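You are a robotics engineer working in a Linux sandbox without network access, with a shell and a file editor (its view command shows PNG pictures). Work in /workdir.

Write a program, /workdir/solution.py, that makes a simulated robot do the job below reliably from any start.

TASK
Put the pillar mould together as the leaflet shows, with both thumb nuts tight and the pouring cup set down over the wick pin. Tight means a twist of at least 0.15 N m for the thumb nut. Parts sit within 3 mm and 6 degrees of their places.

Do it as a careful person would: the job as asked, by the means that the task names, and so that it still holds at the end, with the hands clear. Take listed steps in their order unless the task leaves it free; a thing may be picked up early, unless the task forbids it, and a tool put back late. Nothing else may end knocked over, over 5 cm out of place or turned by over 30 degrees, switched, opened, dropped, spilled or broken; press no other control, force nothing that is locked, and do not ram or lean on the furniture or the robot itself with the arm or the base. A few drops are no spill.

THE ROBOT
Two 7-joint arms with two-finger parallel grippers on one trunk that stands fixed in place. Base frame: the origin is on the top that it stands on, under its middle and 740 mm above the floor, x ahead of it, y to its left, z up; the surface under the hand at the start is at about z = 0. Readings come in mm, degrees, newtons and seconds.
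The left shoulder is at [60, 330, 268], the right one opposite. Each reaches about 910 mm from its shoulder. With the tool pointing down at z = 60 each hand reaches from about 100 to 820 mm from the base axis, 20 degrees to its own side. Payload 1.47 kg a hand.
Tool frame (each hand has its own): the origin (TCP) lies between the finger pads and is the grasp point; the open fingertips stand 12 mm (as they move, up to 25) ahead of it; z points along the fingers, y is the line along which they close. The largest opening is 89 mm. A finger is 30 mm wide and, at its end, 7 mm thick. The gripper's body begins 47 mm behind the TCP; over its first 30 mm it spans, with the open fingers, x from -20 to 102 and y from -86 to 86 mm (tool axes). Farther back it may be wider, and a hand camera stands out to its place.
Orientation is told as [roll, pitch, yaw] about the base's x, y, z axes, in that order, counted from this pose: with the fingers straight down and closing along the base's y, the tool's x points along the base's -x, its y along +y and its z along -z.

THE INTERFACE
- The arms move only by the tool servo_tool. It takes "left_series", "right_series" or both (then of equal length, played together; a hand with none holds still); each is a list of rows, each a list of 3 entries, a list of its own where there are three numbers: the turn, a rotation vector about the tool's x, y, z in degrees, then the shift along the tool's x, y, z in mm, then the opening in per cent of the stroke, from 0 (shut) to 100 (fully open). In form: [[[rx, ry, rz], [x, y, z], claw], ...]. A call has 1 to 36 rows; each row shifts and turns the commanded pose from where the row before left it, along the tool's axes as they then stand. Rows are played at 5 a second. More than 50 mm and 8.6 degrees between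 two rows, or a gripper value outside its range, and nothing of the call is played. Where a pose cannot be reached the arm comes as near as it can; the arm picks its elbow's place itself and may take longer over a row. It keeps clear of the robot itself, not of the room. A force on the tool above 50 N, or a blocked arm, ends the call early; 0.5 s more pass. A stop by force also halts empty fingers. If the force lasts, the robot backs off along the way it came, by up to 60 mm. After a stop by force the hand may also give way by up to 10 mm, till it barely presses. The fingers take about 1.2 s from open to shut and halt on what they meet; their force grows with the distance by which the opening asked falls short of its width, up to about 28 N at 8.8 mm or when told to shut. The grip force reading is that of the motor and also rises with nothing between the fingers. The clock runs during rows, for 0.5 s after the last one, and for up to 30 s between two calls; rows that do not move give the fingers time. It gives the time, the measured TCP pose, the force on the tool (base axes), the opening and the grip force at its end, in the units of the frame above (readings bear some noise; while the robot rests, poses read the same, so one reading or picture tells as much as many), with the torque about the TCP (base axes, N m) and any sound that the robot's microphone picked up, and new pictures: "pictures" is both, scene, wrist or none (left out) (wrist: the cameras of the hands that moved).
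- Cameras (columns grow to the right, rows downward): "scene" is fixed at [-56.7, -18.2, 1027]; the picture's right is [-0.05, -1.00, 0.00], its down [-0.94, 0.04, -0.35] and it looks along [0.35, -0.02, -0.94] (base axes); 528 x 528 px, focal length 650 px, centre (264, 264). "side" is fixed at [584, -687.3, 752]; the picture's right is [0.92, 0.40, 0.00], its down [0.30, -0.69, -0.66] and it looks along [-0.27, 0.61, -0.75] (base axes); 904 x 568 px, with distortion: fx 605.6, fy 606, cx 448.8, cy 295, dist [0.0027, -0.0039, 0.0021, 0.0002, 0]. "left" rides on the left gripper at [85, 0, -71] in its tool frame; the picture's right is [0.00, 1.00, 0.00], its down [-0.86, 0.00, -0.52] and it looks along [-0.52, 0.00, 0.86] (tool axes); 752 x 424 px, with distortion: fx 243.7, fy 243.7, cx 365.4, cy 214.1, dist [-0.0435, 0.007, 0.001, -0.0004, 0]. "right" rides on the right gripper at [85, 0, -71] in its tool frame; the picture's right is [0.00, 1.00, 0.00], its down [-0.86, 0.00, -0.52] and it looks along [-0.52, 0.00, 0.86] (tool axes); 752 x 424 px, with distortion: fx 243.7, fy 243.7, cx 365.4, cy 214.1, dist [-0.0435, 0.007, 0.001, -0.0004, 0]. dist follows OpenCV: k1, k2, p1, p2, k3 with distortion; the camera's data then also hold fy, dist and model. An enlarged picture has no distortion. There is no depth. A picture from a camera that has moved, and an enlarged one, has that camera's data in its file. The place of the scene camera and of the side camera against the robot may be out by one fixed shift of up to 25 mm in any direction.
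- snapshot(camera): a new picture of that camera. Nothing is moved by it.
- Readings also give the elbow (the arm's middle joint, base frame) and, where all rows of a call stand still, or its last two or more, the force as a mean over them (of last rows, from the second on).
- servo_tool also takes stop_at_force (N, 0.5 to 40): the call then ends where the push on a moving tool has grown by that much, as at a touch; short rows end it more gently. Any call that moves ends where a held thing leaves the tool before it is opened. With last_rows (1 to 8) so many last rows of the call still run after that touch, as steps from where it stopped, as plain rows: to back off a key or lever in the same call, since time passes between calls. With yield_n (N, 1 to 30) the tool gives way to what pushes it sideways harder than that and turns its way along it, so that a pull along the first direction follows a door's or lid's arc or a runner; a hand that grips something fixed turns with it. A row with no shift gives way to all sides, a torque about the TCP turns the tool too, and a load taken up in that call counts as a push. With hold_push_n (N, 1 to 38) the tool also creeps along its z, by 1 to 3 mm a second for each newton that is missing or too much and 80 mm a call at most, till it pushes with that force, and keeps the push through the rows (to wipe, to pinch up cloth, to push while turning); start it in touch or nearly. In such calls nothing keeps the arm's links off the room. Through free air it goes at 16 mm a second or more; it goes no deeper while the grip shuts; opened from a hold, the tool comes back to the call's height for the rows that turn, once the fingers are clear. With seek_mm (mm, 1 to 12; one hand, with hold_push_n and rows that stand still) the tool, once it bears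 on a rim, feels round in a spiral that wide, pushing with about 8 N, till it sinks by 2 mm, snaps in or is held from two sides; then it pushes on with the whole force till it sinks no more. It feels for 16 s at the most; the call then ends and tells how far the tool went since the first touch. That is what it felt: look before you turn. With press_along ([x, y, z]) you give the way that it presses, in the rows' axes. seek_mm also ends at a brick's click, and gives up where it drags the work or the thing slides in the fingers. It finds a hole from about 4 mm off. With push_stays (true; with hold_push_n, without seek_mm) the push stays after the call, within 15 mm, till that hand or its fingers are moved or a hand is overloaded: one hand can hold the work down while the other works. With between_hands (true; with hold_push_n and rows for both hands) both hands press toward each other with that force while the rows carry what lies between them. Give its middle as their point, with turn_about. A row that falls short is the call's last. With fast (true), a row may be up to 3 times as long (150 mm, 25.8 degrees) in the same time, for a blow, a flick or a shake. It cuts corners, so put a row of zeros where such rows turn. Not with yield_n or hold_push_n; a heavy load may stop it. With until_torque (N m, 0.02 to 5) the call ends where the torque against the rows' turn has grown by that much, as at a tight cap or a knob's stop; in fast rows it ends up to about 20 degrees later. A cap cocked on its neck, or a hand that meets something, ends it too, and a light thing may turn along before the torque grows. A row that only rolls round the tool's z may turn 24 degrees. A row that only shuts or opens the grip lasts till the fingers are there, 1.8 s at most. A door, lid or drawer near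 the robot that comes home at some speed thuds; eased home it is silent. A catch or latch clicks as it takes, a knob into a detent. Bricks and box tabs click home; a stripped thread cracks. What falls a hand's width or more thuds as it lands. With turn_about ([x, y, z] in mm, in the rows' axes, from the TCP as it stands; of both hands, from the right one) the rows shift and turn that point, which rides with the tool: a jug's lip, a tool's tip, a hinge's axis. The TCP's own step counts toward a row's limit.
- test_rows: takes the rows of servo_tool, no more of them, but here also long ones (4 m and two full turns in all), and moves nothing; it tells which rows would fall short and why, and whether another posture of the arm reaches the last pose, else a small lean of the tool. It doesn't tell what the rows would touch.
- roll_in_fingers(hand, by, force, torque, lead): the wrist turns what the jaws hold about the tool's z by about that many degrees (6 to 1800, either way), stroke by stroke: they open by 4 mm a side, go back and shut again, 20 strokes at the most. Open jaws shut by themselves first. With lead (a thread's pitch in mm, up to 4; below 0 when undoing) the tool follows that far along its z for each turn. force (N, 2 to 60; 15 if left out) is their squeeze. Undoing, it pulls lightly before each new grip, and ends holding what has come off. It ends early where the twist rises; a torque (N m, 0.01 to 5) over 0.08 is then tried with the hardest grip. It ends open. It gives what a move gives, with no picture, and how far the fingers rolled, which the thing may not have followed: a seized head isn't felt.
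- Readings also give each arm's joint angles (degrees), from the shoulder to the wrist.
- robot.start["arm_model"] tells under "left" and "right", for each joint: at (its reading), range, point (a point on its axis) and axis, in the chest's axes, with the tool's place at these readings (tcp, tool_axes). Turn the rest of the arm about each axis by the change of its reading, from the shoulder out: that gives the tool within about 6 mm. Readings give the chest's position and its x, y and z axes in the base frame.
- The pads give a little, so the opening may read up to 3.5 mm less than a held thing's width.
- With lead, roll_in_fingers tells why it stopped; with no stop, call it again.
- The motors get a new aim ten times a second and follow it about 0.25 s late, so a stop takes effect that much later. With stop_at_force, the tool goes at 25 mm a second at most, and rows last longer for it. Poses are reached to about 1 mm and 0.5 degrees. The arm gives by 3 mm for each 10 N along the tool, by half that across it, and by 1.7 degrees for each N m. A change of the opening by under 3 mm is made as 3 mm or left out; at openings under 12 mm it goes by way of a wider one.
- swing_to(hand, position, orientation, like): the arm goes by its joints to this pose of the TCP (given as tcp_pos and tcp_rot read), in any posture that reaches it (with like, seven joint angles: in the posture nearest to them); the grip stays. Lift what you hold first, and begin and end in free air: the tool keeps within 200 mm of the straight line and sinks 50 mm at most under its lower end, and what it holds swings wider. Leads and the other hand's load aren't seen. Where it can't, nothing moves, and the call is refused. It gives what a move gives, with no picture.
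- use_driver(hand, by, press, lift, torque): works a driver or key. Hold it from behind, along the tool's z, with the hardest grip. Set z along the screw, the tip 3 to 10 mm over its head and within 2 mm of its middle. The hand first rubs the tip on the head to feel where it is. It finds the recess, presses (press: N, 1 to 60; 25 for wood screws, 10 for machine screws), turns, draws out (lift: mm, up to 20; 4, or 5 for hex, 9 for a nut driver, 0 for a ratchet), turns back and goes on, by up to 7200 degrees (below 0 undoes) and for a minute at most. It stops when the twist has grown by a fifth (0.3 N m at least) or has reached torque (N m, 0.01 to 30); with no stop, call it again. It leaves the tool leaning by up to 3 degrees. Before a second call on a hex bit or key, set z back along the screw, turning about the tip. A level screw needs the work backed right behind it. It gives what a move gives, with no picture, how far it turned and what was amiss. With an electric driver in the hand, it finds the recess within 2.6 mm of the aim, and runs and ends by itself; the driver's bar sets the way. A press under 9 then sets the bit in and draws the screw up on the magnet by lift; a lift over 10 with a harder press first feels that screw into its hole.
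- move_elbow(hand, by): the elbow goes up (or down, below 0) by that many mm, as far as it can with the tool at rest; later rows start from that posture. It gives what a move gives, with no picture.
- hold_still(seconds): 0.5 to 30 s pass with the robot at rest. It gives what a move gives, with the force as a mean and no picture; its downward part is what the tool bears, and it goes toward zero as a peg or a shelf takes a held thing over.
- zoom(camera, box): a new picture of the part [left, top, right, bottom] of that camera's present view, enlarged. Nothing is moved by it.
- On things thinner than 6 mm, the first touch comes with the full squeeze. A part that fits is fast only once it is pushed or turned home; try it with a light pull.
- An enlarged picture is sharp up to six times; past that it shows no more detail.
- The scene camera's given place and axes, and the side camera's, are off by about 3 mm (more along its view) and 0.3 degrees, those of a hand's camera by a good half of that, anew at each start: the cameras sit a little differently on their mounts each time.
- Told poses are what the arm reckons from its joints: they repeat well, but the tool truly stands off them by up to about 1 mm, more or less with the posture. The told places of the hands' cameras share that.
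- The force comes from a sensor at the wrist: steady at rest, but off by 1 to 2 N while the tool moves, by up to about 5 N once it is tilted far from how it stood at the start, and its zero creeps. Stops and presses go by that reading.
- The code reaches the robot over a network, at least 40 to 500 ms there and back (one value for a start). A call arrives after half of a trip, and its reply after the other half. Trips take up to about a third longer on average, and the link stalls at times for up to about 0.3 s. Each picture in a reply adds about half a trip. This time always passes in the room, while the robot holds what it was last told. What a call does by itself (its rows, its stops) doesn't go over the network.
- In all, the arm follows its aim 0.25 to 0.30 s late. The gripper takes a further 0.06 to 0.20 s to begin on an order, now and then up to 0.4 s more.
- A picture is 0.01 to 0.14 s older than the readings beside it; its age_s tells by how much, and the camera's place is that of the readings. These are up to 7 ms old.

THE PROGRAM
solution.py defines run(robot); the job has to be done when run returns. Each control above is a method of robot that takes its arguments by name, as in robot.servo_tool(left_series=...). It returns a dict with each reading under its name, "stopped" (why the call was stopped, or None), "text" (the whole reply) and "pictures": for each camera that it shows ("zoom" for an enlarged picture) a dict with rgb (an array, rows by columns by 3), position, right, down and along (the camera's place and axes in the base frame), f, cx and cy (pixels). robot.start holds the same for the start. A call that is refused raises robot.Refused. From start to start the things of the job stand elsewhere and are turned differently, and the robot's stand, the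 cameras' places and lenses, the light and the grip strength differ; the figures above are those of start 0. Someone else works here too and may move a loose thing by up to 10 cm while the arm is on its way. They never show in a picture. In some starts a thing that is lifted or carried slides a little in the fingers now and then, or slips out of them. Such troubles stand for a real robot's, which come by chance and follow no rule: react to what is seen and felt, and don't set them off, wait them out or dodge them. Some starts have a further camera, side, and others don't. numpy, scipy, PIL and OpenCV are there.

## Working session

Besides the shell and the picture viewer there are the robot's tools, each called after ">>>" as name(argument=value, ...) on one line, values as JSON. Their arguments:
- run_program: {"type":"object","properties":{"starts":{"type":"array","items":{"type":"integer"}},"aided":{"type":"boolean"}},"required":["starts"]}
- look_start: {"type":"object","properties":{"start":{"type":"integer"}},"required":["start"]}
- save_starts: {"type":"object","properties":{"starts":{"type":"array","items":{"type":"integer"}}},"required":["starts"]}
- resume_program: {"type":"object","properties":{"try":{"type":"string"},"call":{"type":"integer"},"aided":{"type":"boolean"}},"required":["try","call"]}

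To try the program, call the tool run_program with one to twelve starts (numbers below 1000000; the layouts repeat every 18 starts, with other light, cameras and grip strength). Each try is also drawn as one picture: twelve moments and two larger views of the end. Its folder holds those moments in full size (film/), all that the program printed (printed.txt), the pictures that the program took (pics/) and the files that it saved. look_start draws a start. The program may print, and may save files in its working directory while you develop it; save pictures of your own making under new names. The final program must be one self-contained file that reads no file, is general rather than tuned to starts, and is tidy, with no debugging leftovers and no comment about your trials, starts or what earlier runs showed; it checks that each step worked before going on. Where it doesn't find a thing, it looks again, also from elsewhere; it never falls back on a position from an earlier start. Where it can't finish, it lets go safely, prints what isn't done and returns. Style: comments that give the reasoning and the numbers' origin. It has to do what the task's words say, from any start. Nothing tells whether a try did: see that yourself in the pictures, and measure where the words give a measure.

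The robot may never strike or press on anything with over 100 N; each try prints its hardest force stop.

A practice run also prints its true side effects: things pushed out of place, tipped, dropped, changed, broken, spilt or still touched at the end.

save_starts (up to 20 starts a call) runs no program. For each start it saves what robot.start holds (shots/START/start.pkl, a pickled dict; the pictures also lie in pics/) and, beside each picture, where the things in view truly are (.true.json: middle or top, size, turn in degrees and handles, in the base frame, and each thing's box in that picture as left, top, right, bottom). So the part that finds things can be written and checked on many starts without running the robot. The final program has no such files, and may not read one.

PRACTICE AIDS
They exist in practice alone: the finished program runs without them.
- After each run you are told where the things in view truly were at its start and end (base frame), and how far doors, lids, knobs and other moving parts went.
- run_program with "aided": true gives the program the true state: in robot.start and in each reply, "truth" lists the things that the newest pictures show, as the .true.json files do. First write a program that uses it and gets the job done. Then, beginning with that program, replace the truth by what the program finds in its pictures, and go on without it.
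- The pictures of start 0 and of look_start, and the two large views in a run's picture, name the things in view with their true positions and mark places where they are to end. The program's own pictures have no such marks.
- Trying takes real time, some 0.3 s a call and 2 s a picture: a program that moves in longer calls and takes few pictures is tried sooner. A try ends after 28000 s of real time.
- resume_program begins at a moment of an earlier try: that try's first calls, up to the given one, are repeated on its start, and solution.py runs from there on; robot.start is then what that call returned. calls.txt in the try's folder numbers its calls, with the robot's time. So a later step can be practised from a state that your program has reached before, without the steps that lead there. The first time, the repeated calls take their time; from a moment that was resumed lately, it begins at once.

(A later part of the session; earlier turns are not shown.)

```bash
cd /workdir; ./L 9 | grep -v -E "by_colour|home_in|feel<pick|move<pick|move<release" | sed -n '30,200p' | cut -c1-260
```

```text
#104 t173 set_opening<release L (345.9,-70.5,115.8) (0.0,0.4,-0.6) F(-0.1,0.2,0.2) Tz-0.01 w59.7
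   fit28 do mould half (351.58,-70.52,66.04) yaw 89.35 tilt 0.05 share 0.85 moved (-0.0,-0.1,-0.3) (-0.0,-0.1,-0.2)
   fit29 confirm<pick mould half (295.05,267.99,49.07) yaw 141.49 tilt 0.12 share 0.98 moved (-0.9,-0.8,0.5) (-0.1,0.0,-0.1)
   fit30 confirm<pick mould half (294.72,268.53,48.42) yaw 141.60 tilt 0.05 share 0.85 moved (-0.3,0.5,-0.6) (0.1,0.1,0.1)
#118 t196 set_opening<pick L (290.8,263.5,93.0) (-0.1,0.1,51.5) F(0.1,0.5,0.7) Tz-0.01 w46.0
   fit31 sight_load<insert mould half (377.13,-70.69,207.81) yaw -90.45 tilt 0.05 share 0.99 moved (0.1,0.2,-0.1) (-0.0,0.0,0.1)
   fit32 sight_base<insert mould base (363.40,-70.39,69.49) yaw -90.13 tilt 0.02 share 0.94 moved (0.6,-0.1,-0.0) (0.0,-0.0,-0.0)
#125 t207 feel<insert L (383.5,-70.6,252.3) (-0.1,0.0,179.6) F(0.1,0.3,-0.8) Tz-0.02 w46.0 stop=4
#126 t213 feel<insert L (384.1,-69.9,127.8) (-0.1,0.0,179.6) F(0.2,0.1,-0.8) Tz-0.01 w46.0 stop=4
   fit33 sight_load<insert mould half (377.76,-69.92,84.42) yaw -90.52 tilt 1.04 share 0.66 moved (-0.5,-0.1,-1.3) (-0.0,1.1,0.1)
   fit34 sight_load<insert mould half (377.94,-69.94,78.68) yaw -90.23 tilt 1.07 share 0.55 moved (-0.5,0.0,-1.6) (0.1,1.1,-0.2)
   fit35 sight_load<insert mould half (377.85,-69.95,72.49) yaw -90.48 tilt 0.26 share 0.37 moved (-0.1,-0.0,-1.3) (0.0,0.3,0.0)
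   fit36 sight_load<insert mould half (377.92,-69.98,65.15) yaw -90.40 tilt 0.18 share 0.32 moved (0.0,-0.0,0.0) (0.0,0.2,-0.0)
   fit37 sight_load<insert mould half (387.95,-70.53,58.46) yaw -90.56 tilt 6.87 share 0.27 moved (3.6,0.3,-0.6) (-0.2,6.9,0.1)
   fit38 sight_load<insert mould half (378.28,-69.99,83.76) yaw -90.17 tilt 4.89 share 0.53 moved (-2.0,-0.1,-1.0) (-0.2,-5.1,-0.3)
   fit39 sight_load<insert mould half (378.11,-69.82,81.24) yaw -90.44 tilt 2.96 share 0.72 moved (-0.4,-0.0,-4.3) (0.2,-7.0,-0.0)
   fit40 sight_load<insert mould half (380.01,-70.04,69.58) yaw -90.44 tilt 5.15 share 0.22 moved (0.6,-0.0,1.2) (-0.1,-4.8,-0.0)
   fit41 sight_load<insert mould half (381.65,-69.96,63.35) yaw -90.52 tilt 7.30 share 0.25 moved (0.9,0.0,1.3) (0.1,-2.7,0.1)
   fit42 sight_load<insert mould half (389.94,-70.58,57.98) yaw -90.31 tilt 15.49 share 0.21 moved (1.7,0.6,-0.3) (0.1,5.5,-0.2)
   fit43 sight_load<insert mould half (377.77,-69.93,84.42) yaw -90.53 tilt 1.02 share 0.66 moved (-0.5,-0.0,-1.3) (-0.0,11.0,0.1)
   fit44 sight_load<insert mould half (377.99,-69.95,82.38) yaw -90.50 tilt 1.02 share 0.59 moved (-0.2,0.0,-5.0) (0.1,9.0,0.1)
   fit45 sight_load<insert mould half (377.90,-69.94,70.41) yaw -90.48 tilt 0.14 share 0.36 moved (-1.8,-0.0,1.0) (0.0,9.9,0.0)
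   fit46 sight_load<insert mould half (377.92,-69.96,63.03) yaw -90.36 tilt 0.25 share 0.32 moved (-2.8,0.0,2.5) (0.1,9.8,-0.1)
   fit47 sight_load<insert mould half (381.25,-70.83,58.99) yaw -90.31 tilt 5.51 share 0.20 moved (4.3,0.7,0.0) (-0.1,4.5,-0.1)
   fit48 sight_load<insert mould half (387.83,-70.07,83.61) yaw -90.46 tilt 20.02 share 0.25 moved (-0.4,-0.0,-0.8) (-0.1,-2.0,-0.0)
   fit49 sight_load<insert mould half (387.48,-70.14,76.38) yaw -90.58 tilt 22.06 share 0.26 moved (-1.8,0.1,0.6) (0.1,0.1,0.1)
   fit50 sight_load<insert mould half (389.88,-70.01,70.61) yaw -90.51 tilt 23.45 share 0.15 moved (-0.5,-0.1,0.5) (0.0,1.5,0.0)
   fit51 sight_load<insert mould half (393.77,-70.08,62.43) yaw -90.51 tilt 24.74 share 0.17 moved (2.2,0.0,2.8) (0.0,2.8,0.0)
   fit52 sight_load<insert mould half (394.38,-70.49,58.31) yaw -90.53 tilt 25.15 share 0.17 moved (2.1,0.2,0.0) (-0.2,3.2,0.0)
   fit53 sight_load<insert mould half (372.75,-69.98,88.38) yaw -90.62 tilt 16.92 share 0.19 moved (3.3,0.1,-2.1) (0.0,5.1,0.2)
   fit54 sight_load<insert mould half (370.84,-69.81,81.13) yaw -90.42 tilt 17.47 share 0.14 moved (1.2,-0.0,-0.6) (0.1,4.6,0.0)
   fit55 sight_load<insert mould half (369.64,-69.77,76.17) yaw -90.39 tilt 19.95 share 0.09 moved (1.1,-0.1,-1.0) (0.1,2.1,-0.0)
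   fit56 sight_load<insert mould half (370.62,-70.34,67.67) yaw -90.39 tilt 17.76 share 0.09 moved (0.2,0.4,0.9) (-0.0,4.3,-0.0)
   fit57 sight_load<insert mould half (372.38,-70.05,60.19) yaw -90.41 tilt 19.66 share 0.09 moved (3.1,0.1,1.9) (-0.0,2.4,0.0)
   fit58 sight_base<insert mould base (362.84,-70.49,69.49) yaw -90.14 tilt 0.02 share 0.93 moved (-0.6,-0.1,-0.0) (0.0,-0.0,-0.0)
#135 t224 feel<insert L (380.7,-70.6,112.1) (0.4,-2.5,179.9) F(3.6,-0.1,2.5) Tz0.01 w46.0 stop=8
#136 t226 set_opening<release L (380.6,-70.8,112.1) (0.3,-2.3,179.9) F(0.2,0.1,-0.1) Tz-0.01 w59.3
   fit59 do mould half (372.89,-71.03,66.04) yaw -90.13 tilt 0.22 share 0.86 moved (0.2,-0.1,0.1) (0.4,0.2,-0.1)
   fit60 confirm<pick clamp collar (297.08,-290.09,19.93) yaw 89.79 tilt 0.29 share 0.98 moved (-0.5,0.3,2.3) (-0.2,-0.5,-0.4)
   fit61 confirm<pick clamp collar (297.11,-290.15,19.84) yaw 89.87 tilt 0.21 share 0.97 moved (0.0,-0.1,-0.1) (0.3,-0.2,0.1)
#150 t252 set_opening<pick L (297.2,-318.9,39.1) (0.0,-0.2,89.7) F(-0.1,-0.1,0.2) Tz-0.01 w56.0
   fit62 sight_load<insert clamp collar (362.92,-70.60,172.37) yaw 89.87 tilt 0.27 share 0.83 moved (0.0,0.1,-0.4) (-0.4,0.1,-0.0)
   fit63 sight_base<insert mould base (362.49,-70.30,69.49) yaw -90.10 tilt 0.02 share 0.84 moved (-0.3,0.2,-0.0) (0.0,-0.0,0.0)
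#157 t262 feel<insert L (363.0,-99.3,191.3) (0.0,-0.1,89.7) F(0.1,0.0,-0.6) Tz-0.01 w56.0 stop=4
#158 t265 feel<insert L (362.6,-99.1,139.0) (0.0,-0.1,89.7) F(0.4,-0.2,-0.4) Tz-0.01 w56.0 stop=4
   fit64 sight_load<insert clamp collar (362.53,-70.77,120.27) yaw 89.84 tilt 1.04 share 0.64 moved (0.3,0.0,-0.3) (-0.1,0.8,-0.0)
   fit65 sight_load<insert clamp collar (362.55,-70.78,120.00) yaw 89.80 tilt 1.31 share 0.70 moved (0.2,-0.0,-6.2) (-0.1,1.1,0.0)
   fit66 sight_load<insert clamp collar (362.60,-70.17,120.18) yaw 89.96 tilt 0.28 share 0.76 moved (-0.2,-0.2,-11.7) (-0.1,-0.2,-0.1)
   fit67 sight_base<insert mould base (362.55,-70.49,69.49) yaw -90.16 tilt 0.02 share 0.82 moved (0.1,-0.2,-0.0) (0.0,-0.0,-0.1)
#167 t278 feel<insert L (362.6,-99.2,88.8) (-0.3,-0.2,89.4) F(-1.5,1.9,4.6) Tz0.05 w56.0 stop=8
#168 t280 set_opening<release L (362.6,-99.2,88.9) (-0.3,-0.1,89.4) F(0.3,0.2,0.4) Tz-0.01 w65.5
   fit68 do clamp collar (362.85,-70.40,68.90) yaw 89.65 tilt 0.37 share 0.91 moved (0.0,-0.2,-0.8) (0.3,-0.0,-0.1)
   fit69 confirm<pick top plate (402.83,-289.58,20.78) yaw 90.21 tilt 0.20 share 1.00 moved (-1.1,-0.1,-0.4) (-0.1,0.0,0.1)
   fit70 confirm<pick top plate (402.88,-289.64,20.69) yaw 90.18 tilt 0.27 share 0.99 moved (0.0,-0.1,-0.1) (0.1,-0.1,-0.0)
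#183 t310 set_opening<pick R (402.9,-290.0,40.4) (-0.2,-0.1,-89.8) F(-0.2,-0.6,0.2) Tz0.02 w46.0
   fit71 sight_load<insert top plate (362.37,-70.58,172.34) yaw 90.08 tilt 0.16 share 0.93 moved (-0.4,0.0,0.1) (0.0,0.0,0.0)
   fit72 sight_base<insert mould base (362.83,-70.06,69.49) yaw -89.86 tilt 0.02 share 0.95 moved (0.3,0.4,0.0) (0.0,0.0,0.3)
#190 t319 feel<insert R (362.4,-70.5,192.1) (-0.3,-0.3,-89.9) F(-0.3,-0.5,-0.5) Tz0.02 w46.0 stop=4
#191 t321 feel<insert R (363.1,-70.1,162.8) (-0.3,-0.3,-89.9) F(-0.2,-0.5,-0.6) Tz0.02 w46.0 stop=4
   fit73 sight_load<insert top plate (363.06,-70.16,143.14) yaw 90.08 tilt 0.15 share 0.94 moved (0.0,-0.0,-0.0) (0.0,0.0,0.0)
   fit74 sight_base<insert mould base (362.95,-70.08,69.49) yaw -89.83 tilt 0.02 share 0.92 moved (0.1,-0.0,-0.0) (-0.0,0.0,0.0)
#200 t332 feel<insert R (363.7,-70.1,130.6) (-0.2,-0.1,-89.8) F(-1.6,-1.3,5.7) Tz0.05 w46.0 stop=8
#201 t334 set_opening<release R (363.6,-70.2,130.5) (-0.3,-0.2,-89.9) F(-0.2,-0.6,-0.2) Tz0.03 w55.7
   fit75 do top plate (363.54,-69.83,110.81) yaw 90.13 tilt 0.41 share 0.90 moved (-0.2,0.3,-0.0) (0.1,0.2,-0.0)
   fit76 confirm<pick thumb nut (490.63,-407.41,16.21) yaw 0.02 tilt 0.11 share 0.95 moved (-1.3,-0.4,0.1) (-0.1,0.0,0.0)
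   fit77 confirm<pick thumb nut (490.89,-407.82,15.02) yaw -0.19 tilt 0.19 share 0.94 moved (0.3,-0.4,-1.2) (-0.0,0.1,-0.2)
#215 t359 set_opening<pick R (490.9,-407.4,36.3) (0.0,-0.1,-120.0) F(-0.3,-0.4,-0.1) Tz0.04 w26.0
   fit78 sight_load<insert thumb nut (363.11,-127.70,173.83) yaw 30.23 tilt 0.61 share 0.94 moved (-1.5,-0.0,1.0) (0.2,-0.7,0.0)
   fit79 sight_base<insert mould base (362.79,-70.18,69.49) yaw -89.86 tilt 0.02 share 0.96 moved (-0.2,-0.1,-0.0) (-0.0,0.0,-0.0)
#222 t368 feel<insert R (363.1,-124.8,197.1) (0.1,0.7,-89.6) F(-0.5,-0.5,-0.7) Tz0.03 w26.0 stop=4
#223 t370 feel<insert R (362.9,-124.7,168.6) (0.1,0.7,-89.6) F(-0.3,-0.2,-0.5) Tz0.03 w26.0 stop=4
   fit80 sight_load<insert thumb nut (362.94,-126.29,146.32) yaw 30.23 tilt 0.31 share 0.94 moved (0.0,0.0,0.0) (0.2,-0.1,0.0)
   fit81 sight_base<insert mould base (362.88,-69.98,69.49) yaw -89.87 tilt 0.02 share 0.93 moved (0.1,0.2,0.0) (-0.0,0.0,-0.0)
#232 t380 feel<insert R (363.0,-125.1,156.1) (0.6,0.6,-90.1) F(-0.4,-1.5,-0.4) Tz0.04 w26.0 stop=4 TOUCH
#233 t446 tighten<do R (362.6,-125.8,152.8) (0.2,-0.5,19.9) F(-0.6,-0.1,0.0) Tz0.03 w38.4 by=1800 forc=15 torq=0.25 lead=1 ['fingers rolled: 1150.0', 'strokes: 7']
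#234 t509 tighten<do R (361.9,-125.9,149.5) (-0.4,0.1,19.7) F(-0.7,-0.2,-0.2) Tz0.03 w38.4 by=1800 forc=15 torq=0.25 lead=1 ['fingers rolled: 900.0', 'strokes: 6']
#235 t564 tighten<do R (362.7,-125.8,149.4) (0.3,0.7,165.1) F(-0.5,-0.3,-0.1) Tz0.03 w38.4 by=1800 forc=15 torq=0.25 lead=1 STOP the twist at the wrist rose to the torque asked for ['fingers rolled: 3
#236 t565 set_opening<release R (362.7,-125.8,149.4) (0.4,0.7,165.1) F(-0.4,-0.4,-0.1) Tz0.03 w34.4
   fit82 do thumb nut (362.19,-125.70,127.24) yaw -75.08 tilt 1.54 share 0.40 moved (1.1,-0.2,0.1) (-1.6,0.4,0.0)
   fit83 confirm<pick thumb nut (457.22,-33.39,15.58) yaw -0.02 tilt 0.14 share 0.93 moved (0.1,-0.5,-0.7) (0.1,0.0,-0.0)
   fit84 confirm<pick thumb nut (457.07,-33.09,15.24) yaw -0.03 tilt 0.09 share 0.84 moved (-0.2,0.3,-0.3) (-0.2,-0.1,-0.0)
#250 t589 set_opening<pick R (457.0,-33.0,36.6) (0.1,-0.1,179.9) F(-0.6,-0.3,-0.3) Tz0.03 w25.6
   fit85 sight_load<insert thumb nut (363.38,-13.67,175.17) yaw -0.01 tilt 4.36 share 0.94 moved (-0.4,0.0,-0.3) (-0.1,4.3,0.0)
   fit86 sight_base<insert mould base (363.16,-69.78,69.49) yaw -90.02 tilt 0.02 share 0.97 moved (0.3,0.2,-0.0) (-0.0,0.0,-0.2)
#257 t600 feel<insert R (364.6,-14.2,195.7) (0.0,-4.5,179.9) F(-0.4,-0.4,-0.7) Tz0.01 w25.6 stop=4
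#258 t602 feel<insert R (364.5,-13.9,167.0) (0.0,-4.5,179.9) F(-0.5,-0.5,-0.7) Tz0.02 w25.6 stop=4
   fit87 sight_load<insert thumb nut (363.30,-13.94,146.32) yaw 0.02 tilt 0.18 share 0.95 moved (0.1,0.0,-0.1) (-0.0,0.2,0.0)
   fit88 sight_base<insert mould base (363.01,-70.13,69.49) yaw -90.02 tilt 0.02 share 0.95 moved (-0.1,-0.4,0.0) (-0.0,-0.0,0.0)
#267 t612 feel<insert R (364.7,-13.8,148.6) (0.0,-4.4,180.0) F(-0.4,-0.4,0.1) Tz0.03 w25.6 stop=4 TOUCH
#268 t677 tighten<do R (364.5,-13.5,144.0) (4.0,1.4,69.4) F(-0.5,-0.2,-0.2) Tz0.02 w38.4 by=1800 forc=15 torq=0.25 lead=1 ['fingers rolled: 1010.0', 'strokes: 7']
#269 t742 tighten<do R (363.8,-15.1,141.2) (3.4,1.3,69.7) F(-0.5,-0.5,-0.5) Tz0.02 w38.4 by=1800 forc=15 torq=0.25 lead=1 ['fingers rolled: 900.0', 'strokes: 6']
#270 t781 tighten<do R (364.2,-13.7,141.1) (-0.9,-3.3,-161.9) F(-0.8,-0.4,-0.3) Tz0.01 w38.4 by=1800 forc=15 torq=0.25 lead=1 STOP the twist at the wrist rose to the torque asked for ['fingers rolled:
#271 t782 set_opening<release R (364.2,-13.7,141.1) (-0.9,-3.3,-161.9) F(-0.8,-0.4,-0.3) Tz0.02 w34.4
   fit89 do thumb nut (363.41,-13.51,121.87) yaw 18.10 tilt 1.51 share 0.85 moved (0.1,0.2,1.7) (-0.7,-0.5,-0.0)
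   fit90 confirm<pick pouring cup (460.97,184.00,23.75) yaw 0.23 tilt 0.16 share 0.99 moved (-0.5,0.4,-0.5) (0.1,0.1,0.2)
   fit91 confirm<pick pouring cup (460.99,183.77,23.51) yaw -0.20 tilt 0.23 share 0.95 moved (0.0,-0.2,-0.2) (0.1,-0.1,-0.4)
#286 t810 set_opening<pick L (460.7,184.3,45.7) (-0.2,0.1,-150.1) F(0.7,0.0,1.0) Tz-0.01 w46.0
   fit92 sight_load<insert pouring cup (362.87,-70.27,184.41) yaw -119.85 tilt 0.84 share 0.94 moved (-0.0,0.3,-0.3) (1.0,0.2,-0.0)
   fit93 sight_base<insert mould base (362.70,-70.27,69.49) yaw -90.26 tilt 0.02 share 1.00 moved (-0.3,-0.1,0.0) (-0.0,-0.0,-0.2)
#293 t820 feel<insert L (363.1,-70.1,206.1) (1.0,-0.3,89.8) F(0.6,0.4,0.3) Tz-0.02 w46.0 stop=4
#294 t822 feel<insert L (363.2,-70.3,184.6) (1.1,-0.3,89.8) F(0.6,0.3,1.0) Tz-0.01 w46.0 stop=4
   fit94 sight_load<insert pouring cup (362.64,-70.15,162.64) yaw -120.29 tilt 0.07 share 0.96 moved (0.0,-0.0,-0.0) (0.2,0.0,-0.0)
   fit95 sight_base<insert mould base (362.40,-70.32,69.49) yaw -90.24 tilt 0.02 share 1.00 moved (-0.3,-0.0,0.0) (-0.0,-0.0,0.0)
#303 t834 feel<insert L (363.8,-71.1,144.6) (1.1,-0.2,89.8) F(0.6,0.5,1.6) Tz-0.02 w46.0 stop=4 TOUCH
#304 t836 set_opening<release L (363.8,-70.1,144.6) (1.1,-0.2,89.8) F(0.6,0.3,1.0) Tz-0.01 w55.3
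   fit96 do pouring cup (363.24,-70.71,122.28) yaw -120.29 tilt 0.47 share 0.98 moved (0.0,0.3,-0.5) (-0.4,-0.1,-0.0)
cpu 19 pictures 76 calls 308
```

View /workdir/runs/009_start0/film.png

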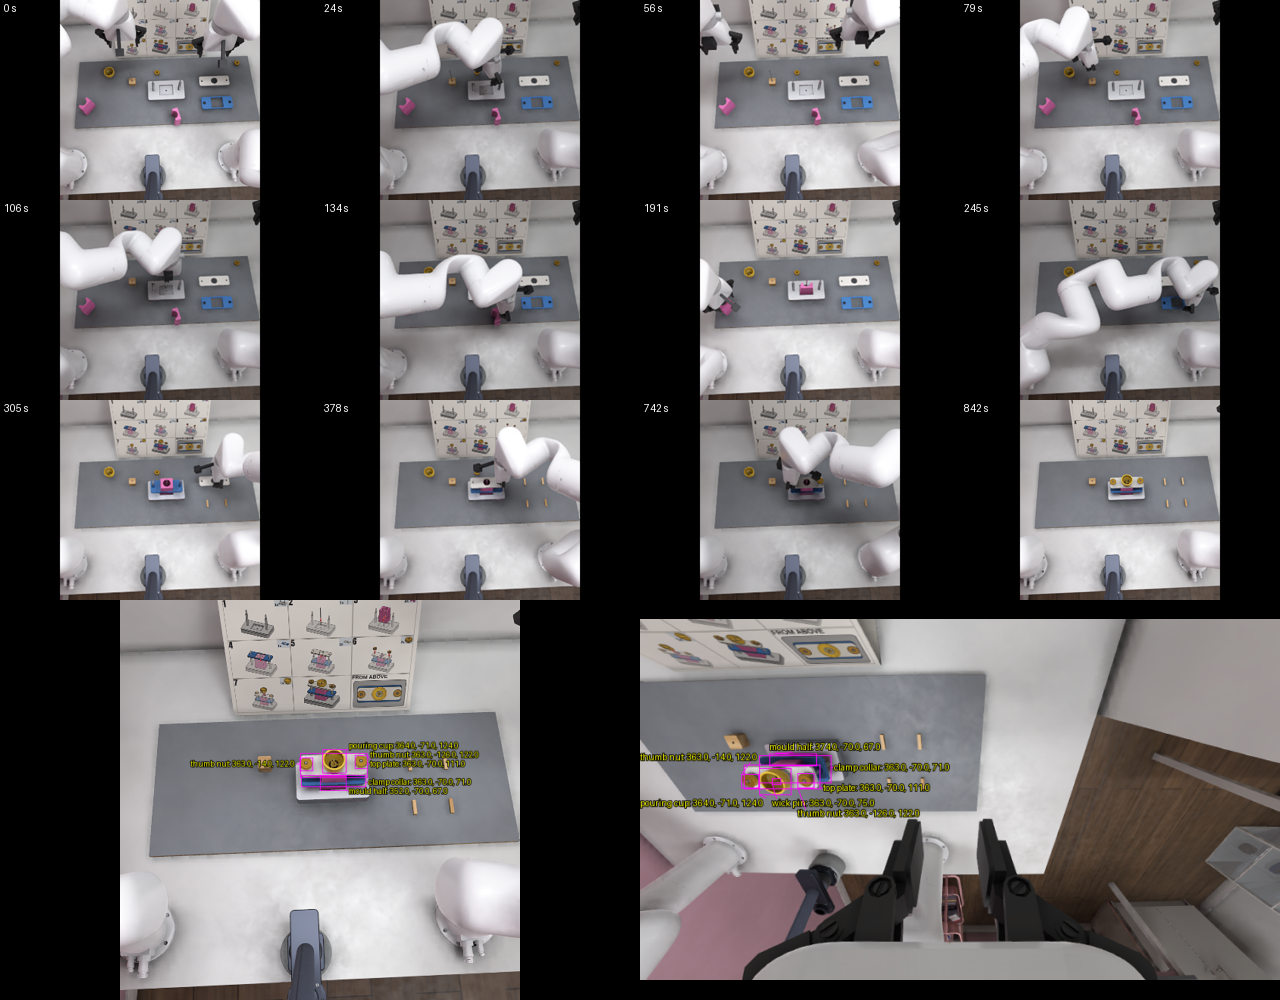

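```bash
cd /workdir && wc -l src/*.py && cat src/10_head.py src/20_shapes.py
```

```text
  103 src/10_head.py
  236 src/20_shapes.py
  403 src/30_vision.py
  210 src/40_motion.py
  227 src/50_bench.py
  352 src/60_job.py
 1531 total
"""Put the pillar mould together as its leaflet shows.

Order: wick pin, two mould halves, clamp collar, top plate, two thumb nuts, pouring cup.
Each part is found with the hand cameras by fitting its outline to enlarged pictures,
picked up, measured again in the fingers, lowered into place under a force guard and
looked at once more. Lengths are in mm, angles in degrees, forces in N.
"""
import itertools
import math

import cv2
import numpy as np
from scipy.spatial import cKDTree
from scipy.spatial.transform import Rotation


class Setback(Exception):
    """A step went wrong in a way that a new look and a new attempt may mend."""


class GiveUp(Exception):
    """The job cannot be finished."""


# ----------------------------------------------------------------------------------------
# Poses: 4 x 4 matrices
# ----------------------------------------------------------------------------------------

X, Y, Z = np.eye(3)


def shift(*offset):
    pose = np.eye(4)
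    pose[:3, 3] = np.hstack(offset)
    return pose


def turn(axis, angle=1.0):
    """The rotation by the rotation vector axis * angle."""
    pose = np.eye(4)
    pose[:3, :3] = cv2.Rodrigues(np.multiply(axis, math.radians(angle)))[0]
    return pose


def inverse(pose):
    return np.linalg.inv(pose)


def apply(pose, points):
    return np.asarray(points, float) @ pose[:3, :3].T + pose[:3, 3]


def place(pose):
    return pose[:3, 3].copy()


def rotation_vector(pose):
    return Rotation.from_matrix(pose[:3, :3]).as_rotvec(degrees=True)


def heading(direction):
    return math.degrees(math.atan2(direction[1], direction[0]))


def angle_between(a, b):
    return math.degrees(math.atan2(np.linalg.norm(np.cross(a, b)), np.dot(a, b)))


def unit(vectors):
    return vectors / (np.linalg.norm(vectors, axis=-1, keepdims=True) + 1e-12)


def wrap(angle):
    return (angle + 180) % 360 - 180


def at_height(pose, z):
    return shift(0, 0, z - pose[2, 3]) @ pose


def least_turn(a, b):
    """The smallest rotation that takes direction a to direction b."""
    return turn(unit(np.cross(a, b)), angle_between(a, b))


def from_axes(position, x, y, z):
    pose = shift(position)
    pose[:3, :3] = Rotation.from_matrix(np.column_stack([x, y, z])).as_matrix()
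    return pose


def apart(a, b):
    """The distance and the angle between two poses."""
    return np.linalg.norm(place(a) - place(b)), np.linalg.norm(rotation_vector(inverse(a) @ b))


FINGERS_DOWN = np.diag([-1.0, 1.0, -1.0, 1.0])


def pointing_down(position, yaw):
    return shift(position) @ turn(Z, yaw) @ FINGERS_DOWN


# ----------------------------------------------------------------------------------------
# The kit. All sizes were measured in enlarged pictures. Each shape stands on z = 0 in its
# own frame, the way up that the leaflet shows, with its long side along x.
# ----------------------------------------------------------------------------------------

BOARD_TOP = 9.0      # the work board lies on the table, which is at z = 0
STUD_SPAN = 56.0     # from the middle of the mould base to each stud
BASE_TOP = 25.0      # this and the following heights count from the board
POCKET_FLOOR = 17.0
STUD_TIP = 121.0
PIN_LENGTH = 125.0


def outline(points, closed=False, spacing=2.5):
    """Sample points and tangents along a chain of straight edges."""
    points = np.array(points, float)
    ends = np.roll(points, -1, axis=0) if closed else points[1:]
    rows = []
    for a, b in zip(points, ends):
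        count = max(1, round(np.linalg.norm(b - a) / spacing))
        share = (np.arange(count)[:, None] + 0.5) / count
        rows.append(np.hstack([a + share * (b - a), np.tile(unit(b - a), (count, 1))]))
    return np.vstack(rows)


def ring(radius, z, x=0.0):
    angle = np.linspace(0, 2 * np.pi, int(16 + 2.5 * radius), endpoint=False)
    cos, sin = np.cos(angle), np.sin(angle)
    return np.c_[x + radius * cos, radius * sin, np.full(len(angle), z), -sin, cos, 0 * sin]


def rectangle(half_x, half_y, z, radius=0.0):
    corners = [(sx * (half_x - radius) + radius * math.cos(a),
                sy * (half_y - radius) + radius * math.sin(a), z)
               for k, (sx, sy) in enumerate([(1, 1), (-1, 1), (-1, -1), (1, -1)])
               for a in np.radians(90 * k + np.linspace(0, 90, 5 if radius else 1))]
    return outline(corners, closed=True)


def in_slab(x, y, z, half_x, half_y, height, radius):
    corner = np.hypot(np.maximum(abs(x) - half_x + radius, 0),
                      np.maximum(abs(y) - half_y + radius, 0))
    return (corner < radius) & (z > 0) & (z < height)


class Shape:
    """A part's body (solid), the edges that show in a picture, and its colour.

    cones are the round walls (x, r0, z0, r1, z1), whose outline depends on the viewpoint.
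    rests are the tilts (rotation vectors) in which the part can lie on a flat top.
    """

    def __init__(self, name, low, high, solid, edges, cones=(), colour=None, rests=(),
                 is_round=False):
        self.name, self.solid, self.cones, self.colour = name, solid, cones, colour
        self.low, self.high = np.array(low, float), np.array(high, float)
        self.middle = (self.low + self.high) / 2
        self.radius = np.linalg.norm(self.high - self.middle)
        self.edges = np.vstack(edges)
        self.rests = [turn(tilt) for tilt in [(0, 0, 0), *rests]]
        self.is_round = is_round
        axes = [np.linspace(a + 0.2, b - 0.2, math.ceil((b - a) / 2) + 1)
                for a, b in zip(low, high)]
        grid = np.stack(np.meshgrid(*axes, indexing="ij"), -1).reshape(-1, 3)
        grid = grid[self.contains(grid)]
        buried = np.all([self.contains(grid + step) for step in 2 * np.vstack([X, Y, Z, -X, -Y, -Z])], 0)
        self.skin = grid[~buried]

    def contains(self, points):
        inside = np.all((points > self.low) & (points < self.high), axis=-1)
        inside[inside] = self.solid(*points[inside].T)
        return inside

    def edges_from(self, eye):
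        """All edge samples, with the outlines of the round walls as seen from eye."""
        rows = [self.edges]
        for x, r0, z0, r1, z1 in self.cones:
            distance = math.hypot(eye[0] - x, eye[1])
            level_radius = r0 + (r1 - r0) * (eye[2] - z0) / (z1 - z0)
            if abs(level_radius) < distance:
                for side in (1, -1):
                    a = math.atan2(eye[1], eye[0] - x) + side * math.acos(level_radius / distance)
                    rows.append(outline([(x + r * math.cos(a), r * math.sin(a), z)
                                         for r, z in ((r0, z0), (r1, z1))]))
        return np.vstack(rows)


def base_shape():
    def solid(x, y, z):
        flare = np.clip(z - (BASE_TOP - 2), 0, None)
        pocket = (abs(x) < 28.6 + flare) & (abs(y) < 22.6 + flare) & (z > POCKET_FLOOR - 0.01)
        stud = np.hypot(abs(x) - STUD_SPAN, y) < np.where(z < 97.4, 5.4, 2.85)
        return in_slab(x, y, z, 80, 45, BASE_TOP - 0.4, 7) & ~pocket | stud

    edges = [rectangle(80, 45, BASE_TOP - 0.3, 7), rectangle(30.5, 24.5, BASE_TOP),
             rectangle(28.65, 22.65, BASE_TOP - 1.85), ring(3.6, POCKET_FLOOR)]
    cones = []
    for x in (STUD_SPAN, -STUD_SPAN):
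        edges += [ring(2.0, STUD_TIP, x), ring(4.7, 97.5, x)]
        cones += [(x, 5.45, 30, 5.45, 95), (x, 2.93, 99, 2.93, 118)]
    return Shape("mould base", (-80, -45, 0), (80, 45, STUD_TIP), solid, edges, cones)


def half_shape():
    """The frame's origin lies on the axis of the fluted cavity, which opens toward -y."""
    def flute(angle):
        return 14.7 + 1.4 * abs(np.sin(5 * angle))

    def solid(x, y, z):
        return (abs(x) < np.where(z < 40, 28, 25)) & (np.hypot(x, y) > flute(np.arctan2(y, x)))

    angle = np.linspace(0, np.pi, 31)
    cavity = np.c_[flute(angle) * np.cos(angle), flute(angle) * np.sin(angle)].tolist()
    edges = [outline([(*p, z) for p in cavity + [(-w, 0), (-w, 22), (w, 22), (w, 0)]], True)
             for z, w in ((0, 28), (80, 25))]
    for s in (1, -1):
        edges += [outline([(28 * s, y, 0), (28 * s, y, 40), (25 * s, y, 40), (25 * s, y, 80)])
                  for y in (0, 22)]
        edges += [outline([(w * s, 0, 40), (w * s, 22, 40)]) for w in (25, 28)]
        edges.append(outline([(14.7 * s, 0, 0), (14.7 * s, 0, 80)]))
    return Shape("mould half", (-28, 0, 0), (28, 22, 80), solid, edges, colour="pink",
                 rests=[90 * X, -90 * X, 90 * Y, -90 * Y, 180 * Y])


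def flat_shape(name, half_y, bore, in_window, window_edge, colour):
    """Collar and plate: 136 long and 8 thick; their openings have 1 mm chamfers."""
    def solid(x, y, z):
        flare = np.clip(abs(z - 4) - 3, 0, None)
        rim = np.clip(abs(z - 4) - 3.3, 0, None)
        return (in_slab(x, y, z, 68 - rim, half_y - rim, 8, 8) & ~in_window(x, y, flare + 0.05)
                & (np.hypot(abs(x) - STUD_SPAN, y) > bore + flare + 0.05))

    edges = [rectangle(68, half_y, z, 8) for z in (0.7, 7.3)]
    for z in (1, 7):
        edges += [window_edge(z), ring(bore, z, STUD_SPAN), ring(bore, z, -STUD_SPAN)]
    return Shape(name, (-68, -half_y, 0), (68, half_y, 8), solid, edges, colour=colour)


def round_shape(name, outer, inner, rings, colour, rests):
    """A turned part, from the (radius, height) corners of its outer and inner profile."""
    def solid(x, y, z):
        r = np.hypot(x, y)
        return ((r < np.interp(z, *np.transpose(outer)[::-1]) - 0.05)
                & (r > np.interp(z, *np.transpose(inner)[::-1]) + 0.05))

    r, height = np.max(outer, axis=0)
    cones = [(0, *a, *b) for a, b in zip(outer, outer[1:]) if b[1] - a[1] > 3]
    return Shape(name, (-r, -r, 0), (r, r, height), solid, [ring(*c) for c in rings], cones,
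                 colour, rests, is_round=True)


BASE = base_shape()
HALF = half_shape()
COLLAR = flat_shape("clamp collar", 28, 6.0,
                    lambda x, y, more: (abs(x) < 25.55 + more) & (abs(y) < 22.6 + more),
                    lambda z: rectangle(25.55, 22.6, z), "blue")
PLATE = flat_shape("top plate", 23, 3.3, lambda x, y, more: np.hypot(x, y) < 14 + more,
                   lambda z: ring(14, z), None)
NUT = round_shape("thumb nut", [(7, 0), (7, 5), (12.6, 5.01), (12.6, 13.4), (12, 14)],
                  [(4, 0), (3.3, 0.7), (3.3, 13.3), (4, 14)],
                  [(7, 0), (12.6, 5.3), (12.6, 13.4), (3.3, 0.7), (3.3, 13.3)],
                  "yellow", [45 * X, 90 * X, 135 * X, 180 * X])
CUP = round_shape("pouring cup", [(13.3, 0), (13.5, 7), (17, 7.01), (23, 15), (23, 31)],
                  [(2.3, 0), (2.3, 8), (10.4, 8.01), (20, 19), (20, 31)],
                  [(13.3, 0), (23, 15), (23, 31), (20, 31), (10.4, 8.1), (6.1, 8.1)],
                  "yellow", [55 * X, 90 * X, 180 * X])
PIN = round_shape("wick pin", [(1.4, 0), (2, 0.6), (2, PIN_LENGTH - 0.6), (1.4, PIN_LENGTH)],
                  [(-1, 0), (-1, PIN_LENGTH)], [(1.4, 0), (1.4, PIN_LENGTH)], None, [90 * X])
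STAND = Shape("pin stand", (-15, -15, 0), (15, 15, 24),
              lambda x, y, z: in_slab(x, y, z, 15, 15, 23.5, 3.5),
              [rectangle(15, 15, z, 3.5) for z in (0, 23.4)])


class Part:
    """A shape at a pose in the robot's base frame."""

    def __init__(self, shape, pose):
        self.shape, self.pose = shape, pose

    @property
    def middle(self):
        return apply(self.pose, self.shape.middle)

    @property
    def axis(self):
        return self.pose[:3, 2]

    @property
    def tilt(self):
        return angle_between(self.axis, Z)

    @property
    def skin(self):
        return apply(self.pose, self.shape.skin)

    @property
    def corners(self):
        return apply(self.pose, list(itertools.product(*zip(self.shape.low, self.shape.high))))


def resting(shape, attitude, xy, support):
    """The shape in that attitude, its middle over xy, its lowest point at height support."""
    middle = apply(attitude, shape.middle)
    lowest = apply(attitude, shape.skin)[:, 2].min() - 0.2
    return Part(shape, shift(xy[0] - middle[0], xy[1] - middle[1], support - lowest) @ attitude)


# ----------------------------------------------------------------------------------------
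# The gripper, as boxes in its tool frame, measured in pictures taken square-on
# ----------------------------------------------------------------------------------------

STROKE = 88.9
CAMERA = np.array([85.0, 0.0, -71.0])


def tip_reach(width):
    """How far the fingertips stand ahead of the TCP: they swing on links 55 mm long."""
    return math.sqrt(55 ** 2 - (width / 2 - 8) ** 2) - 30


def gripper_boxes(width):
    """Rows of (low corner, high corner); the first two are the pads."""
    tip, inner = tip_reach(width), width / 2
    finger = [(15, 0, 7, 0, 39), (8, 7, 14, 8, 39), (12, 2, 19, 39, 56), (6, 8, 32, 50, 62),
              (6, 8, 47, 58, 85)]  # half width in x; outward from the pad; back from the tip
    boxes = [[(-w, min(s * (inner + a), s * (inner + b)), tip - d),
              (w, max(s * (inner + a), s * (inner + b)), tip - c)]
             for w, a, b, c, d in finger for s in (1, -1)]
    boxes += [[(-22, -50, -80), (28, 50, -47)],      # palm
              [(-38, -50, -250), (38, 50, -80)],     # body and flange
              [(-51, -18, -118), (-22, 18, -76)],    # box on the side away from the camera
              [(69, -14, -102), (103, 14, -64)],     # camera
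              [(38, -7, -125), (75, 7, -88)]]        # its rod
    return np.array(boxes, float)
```

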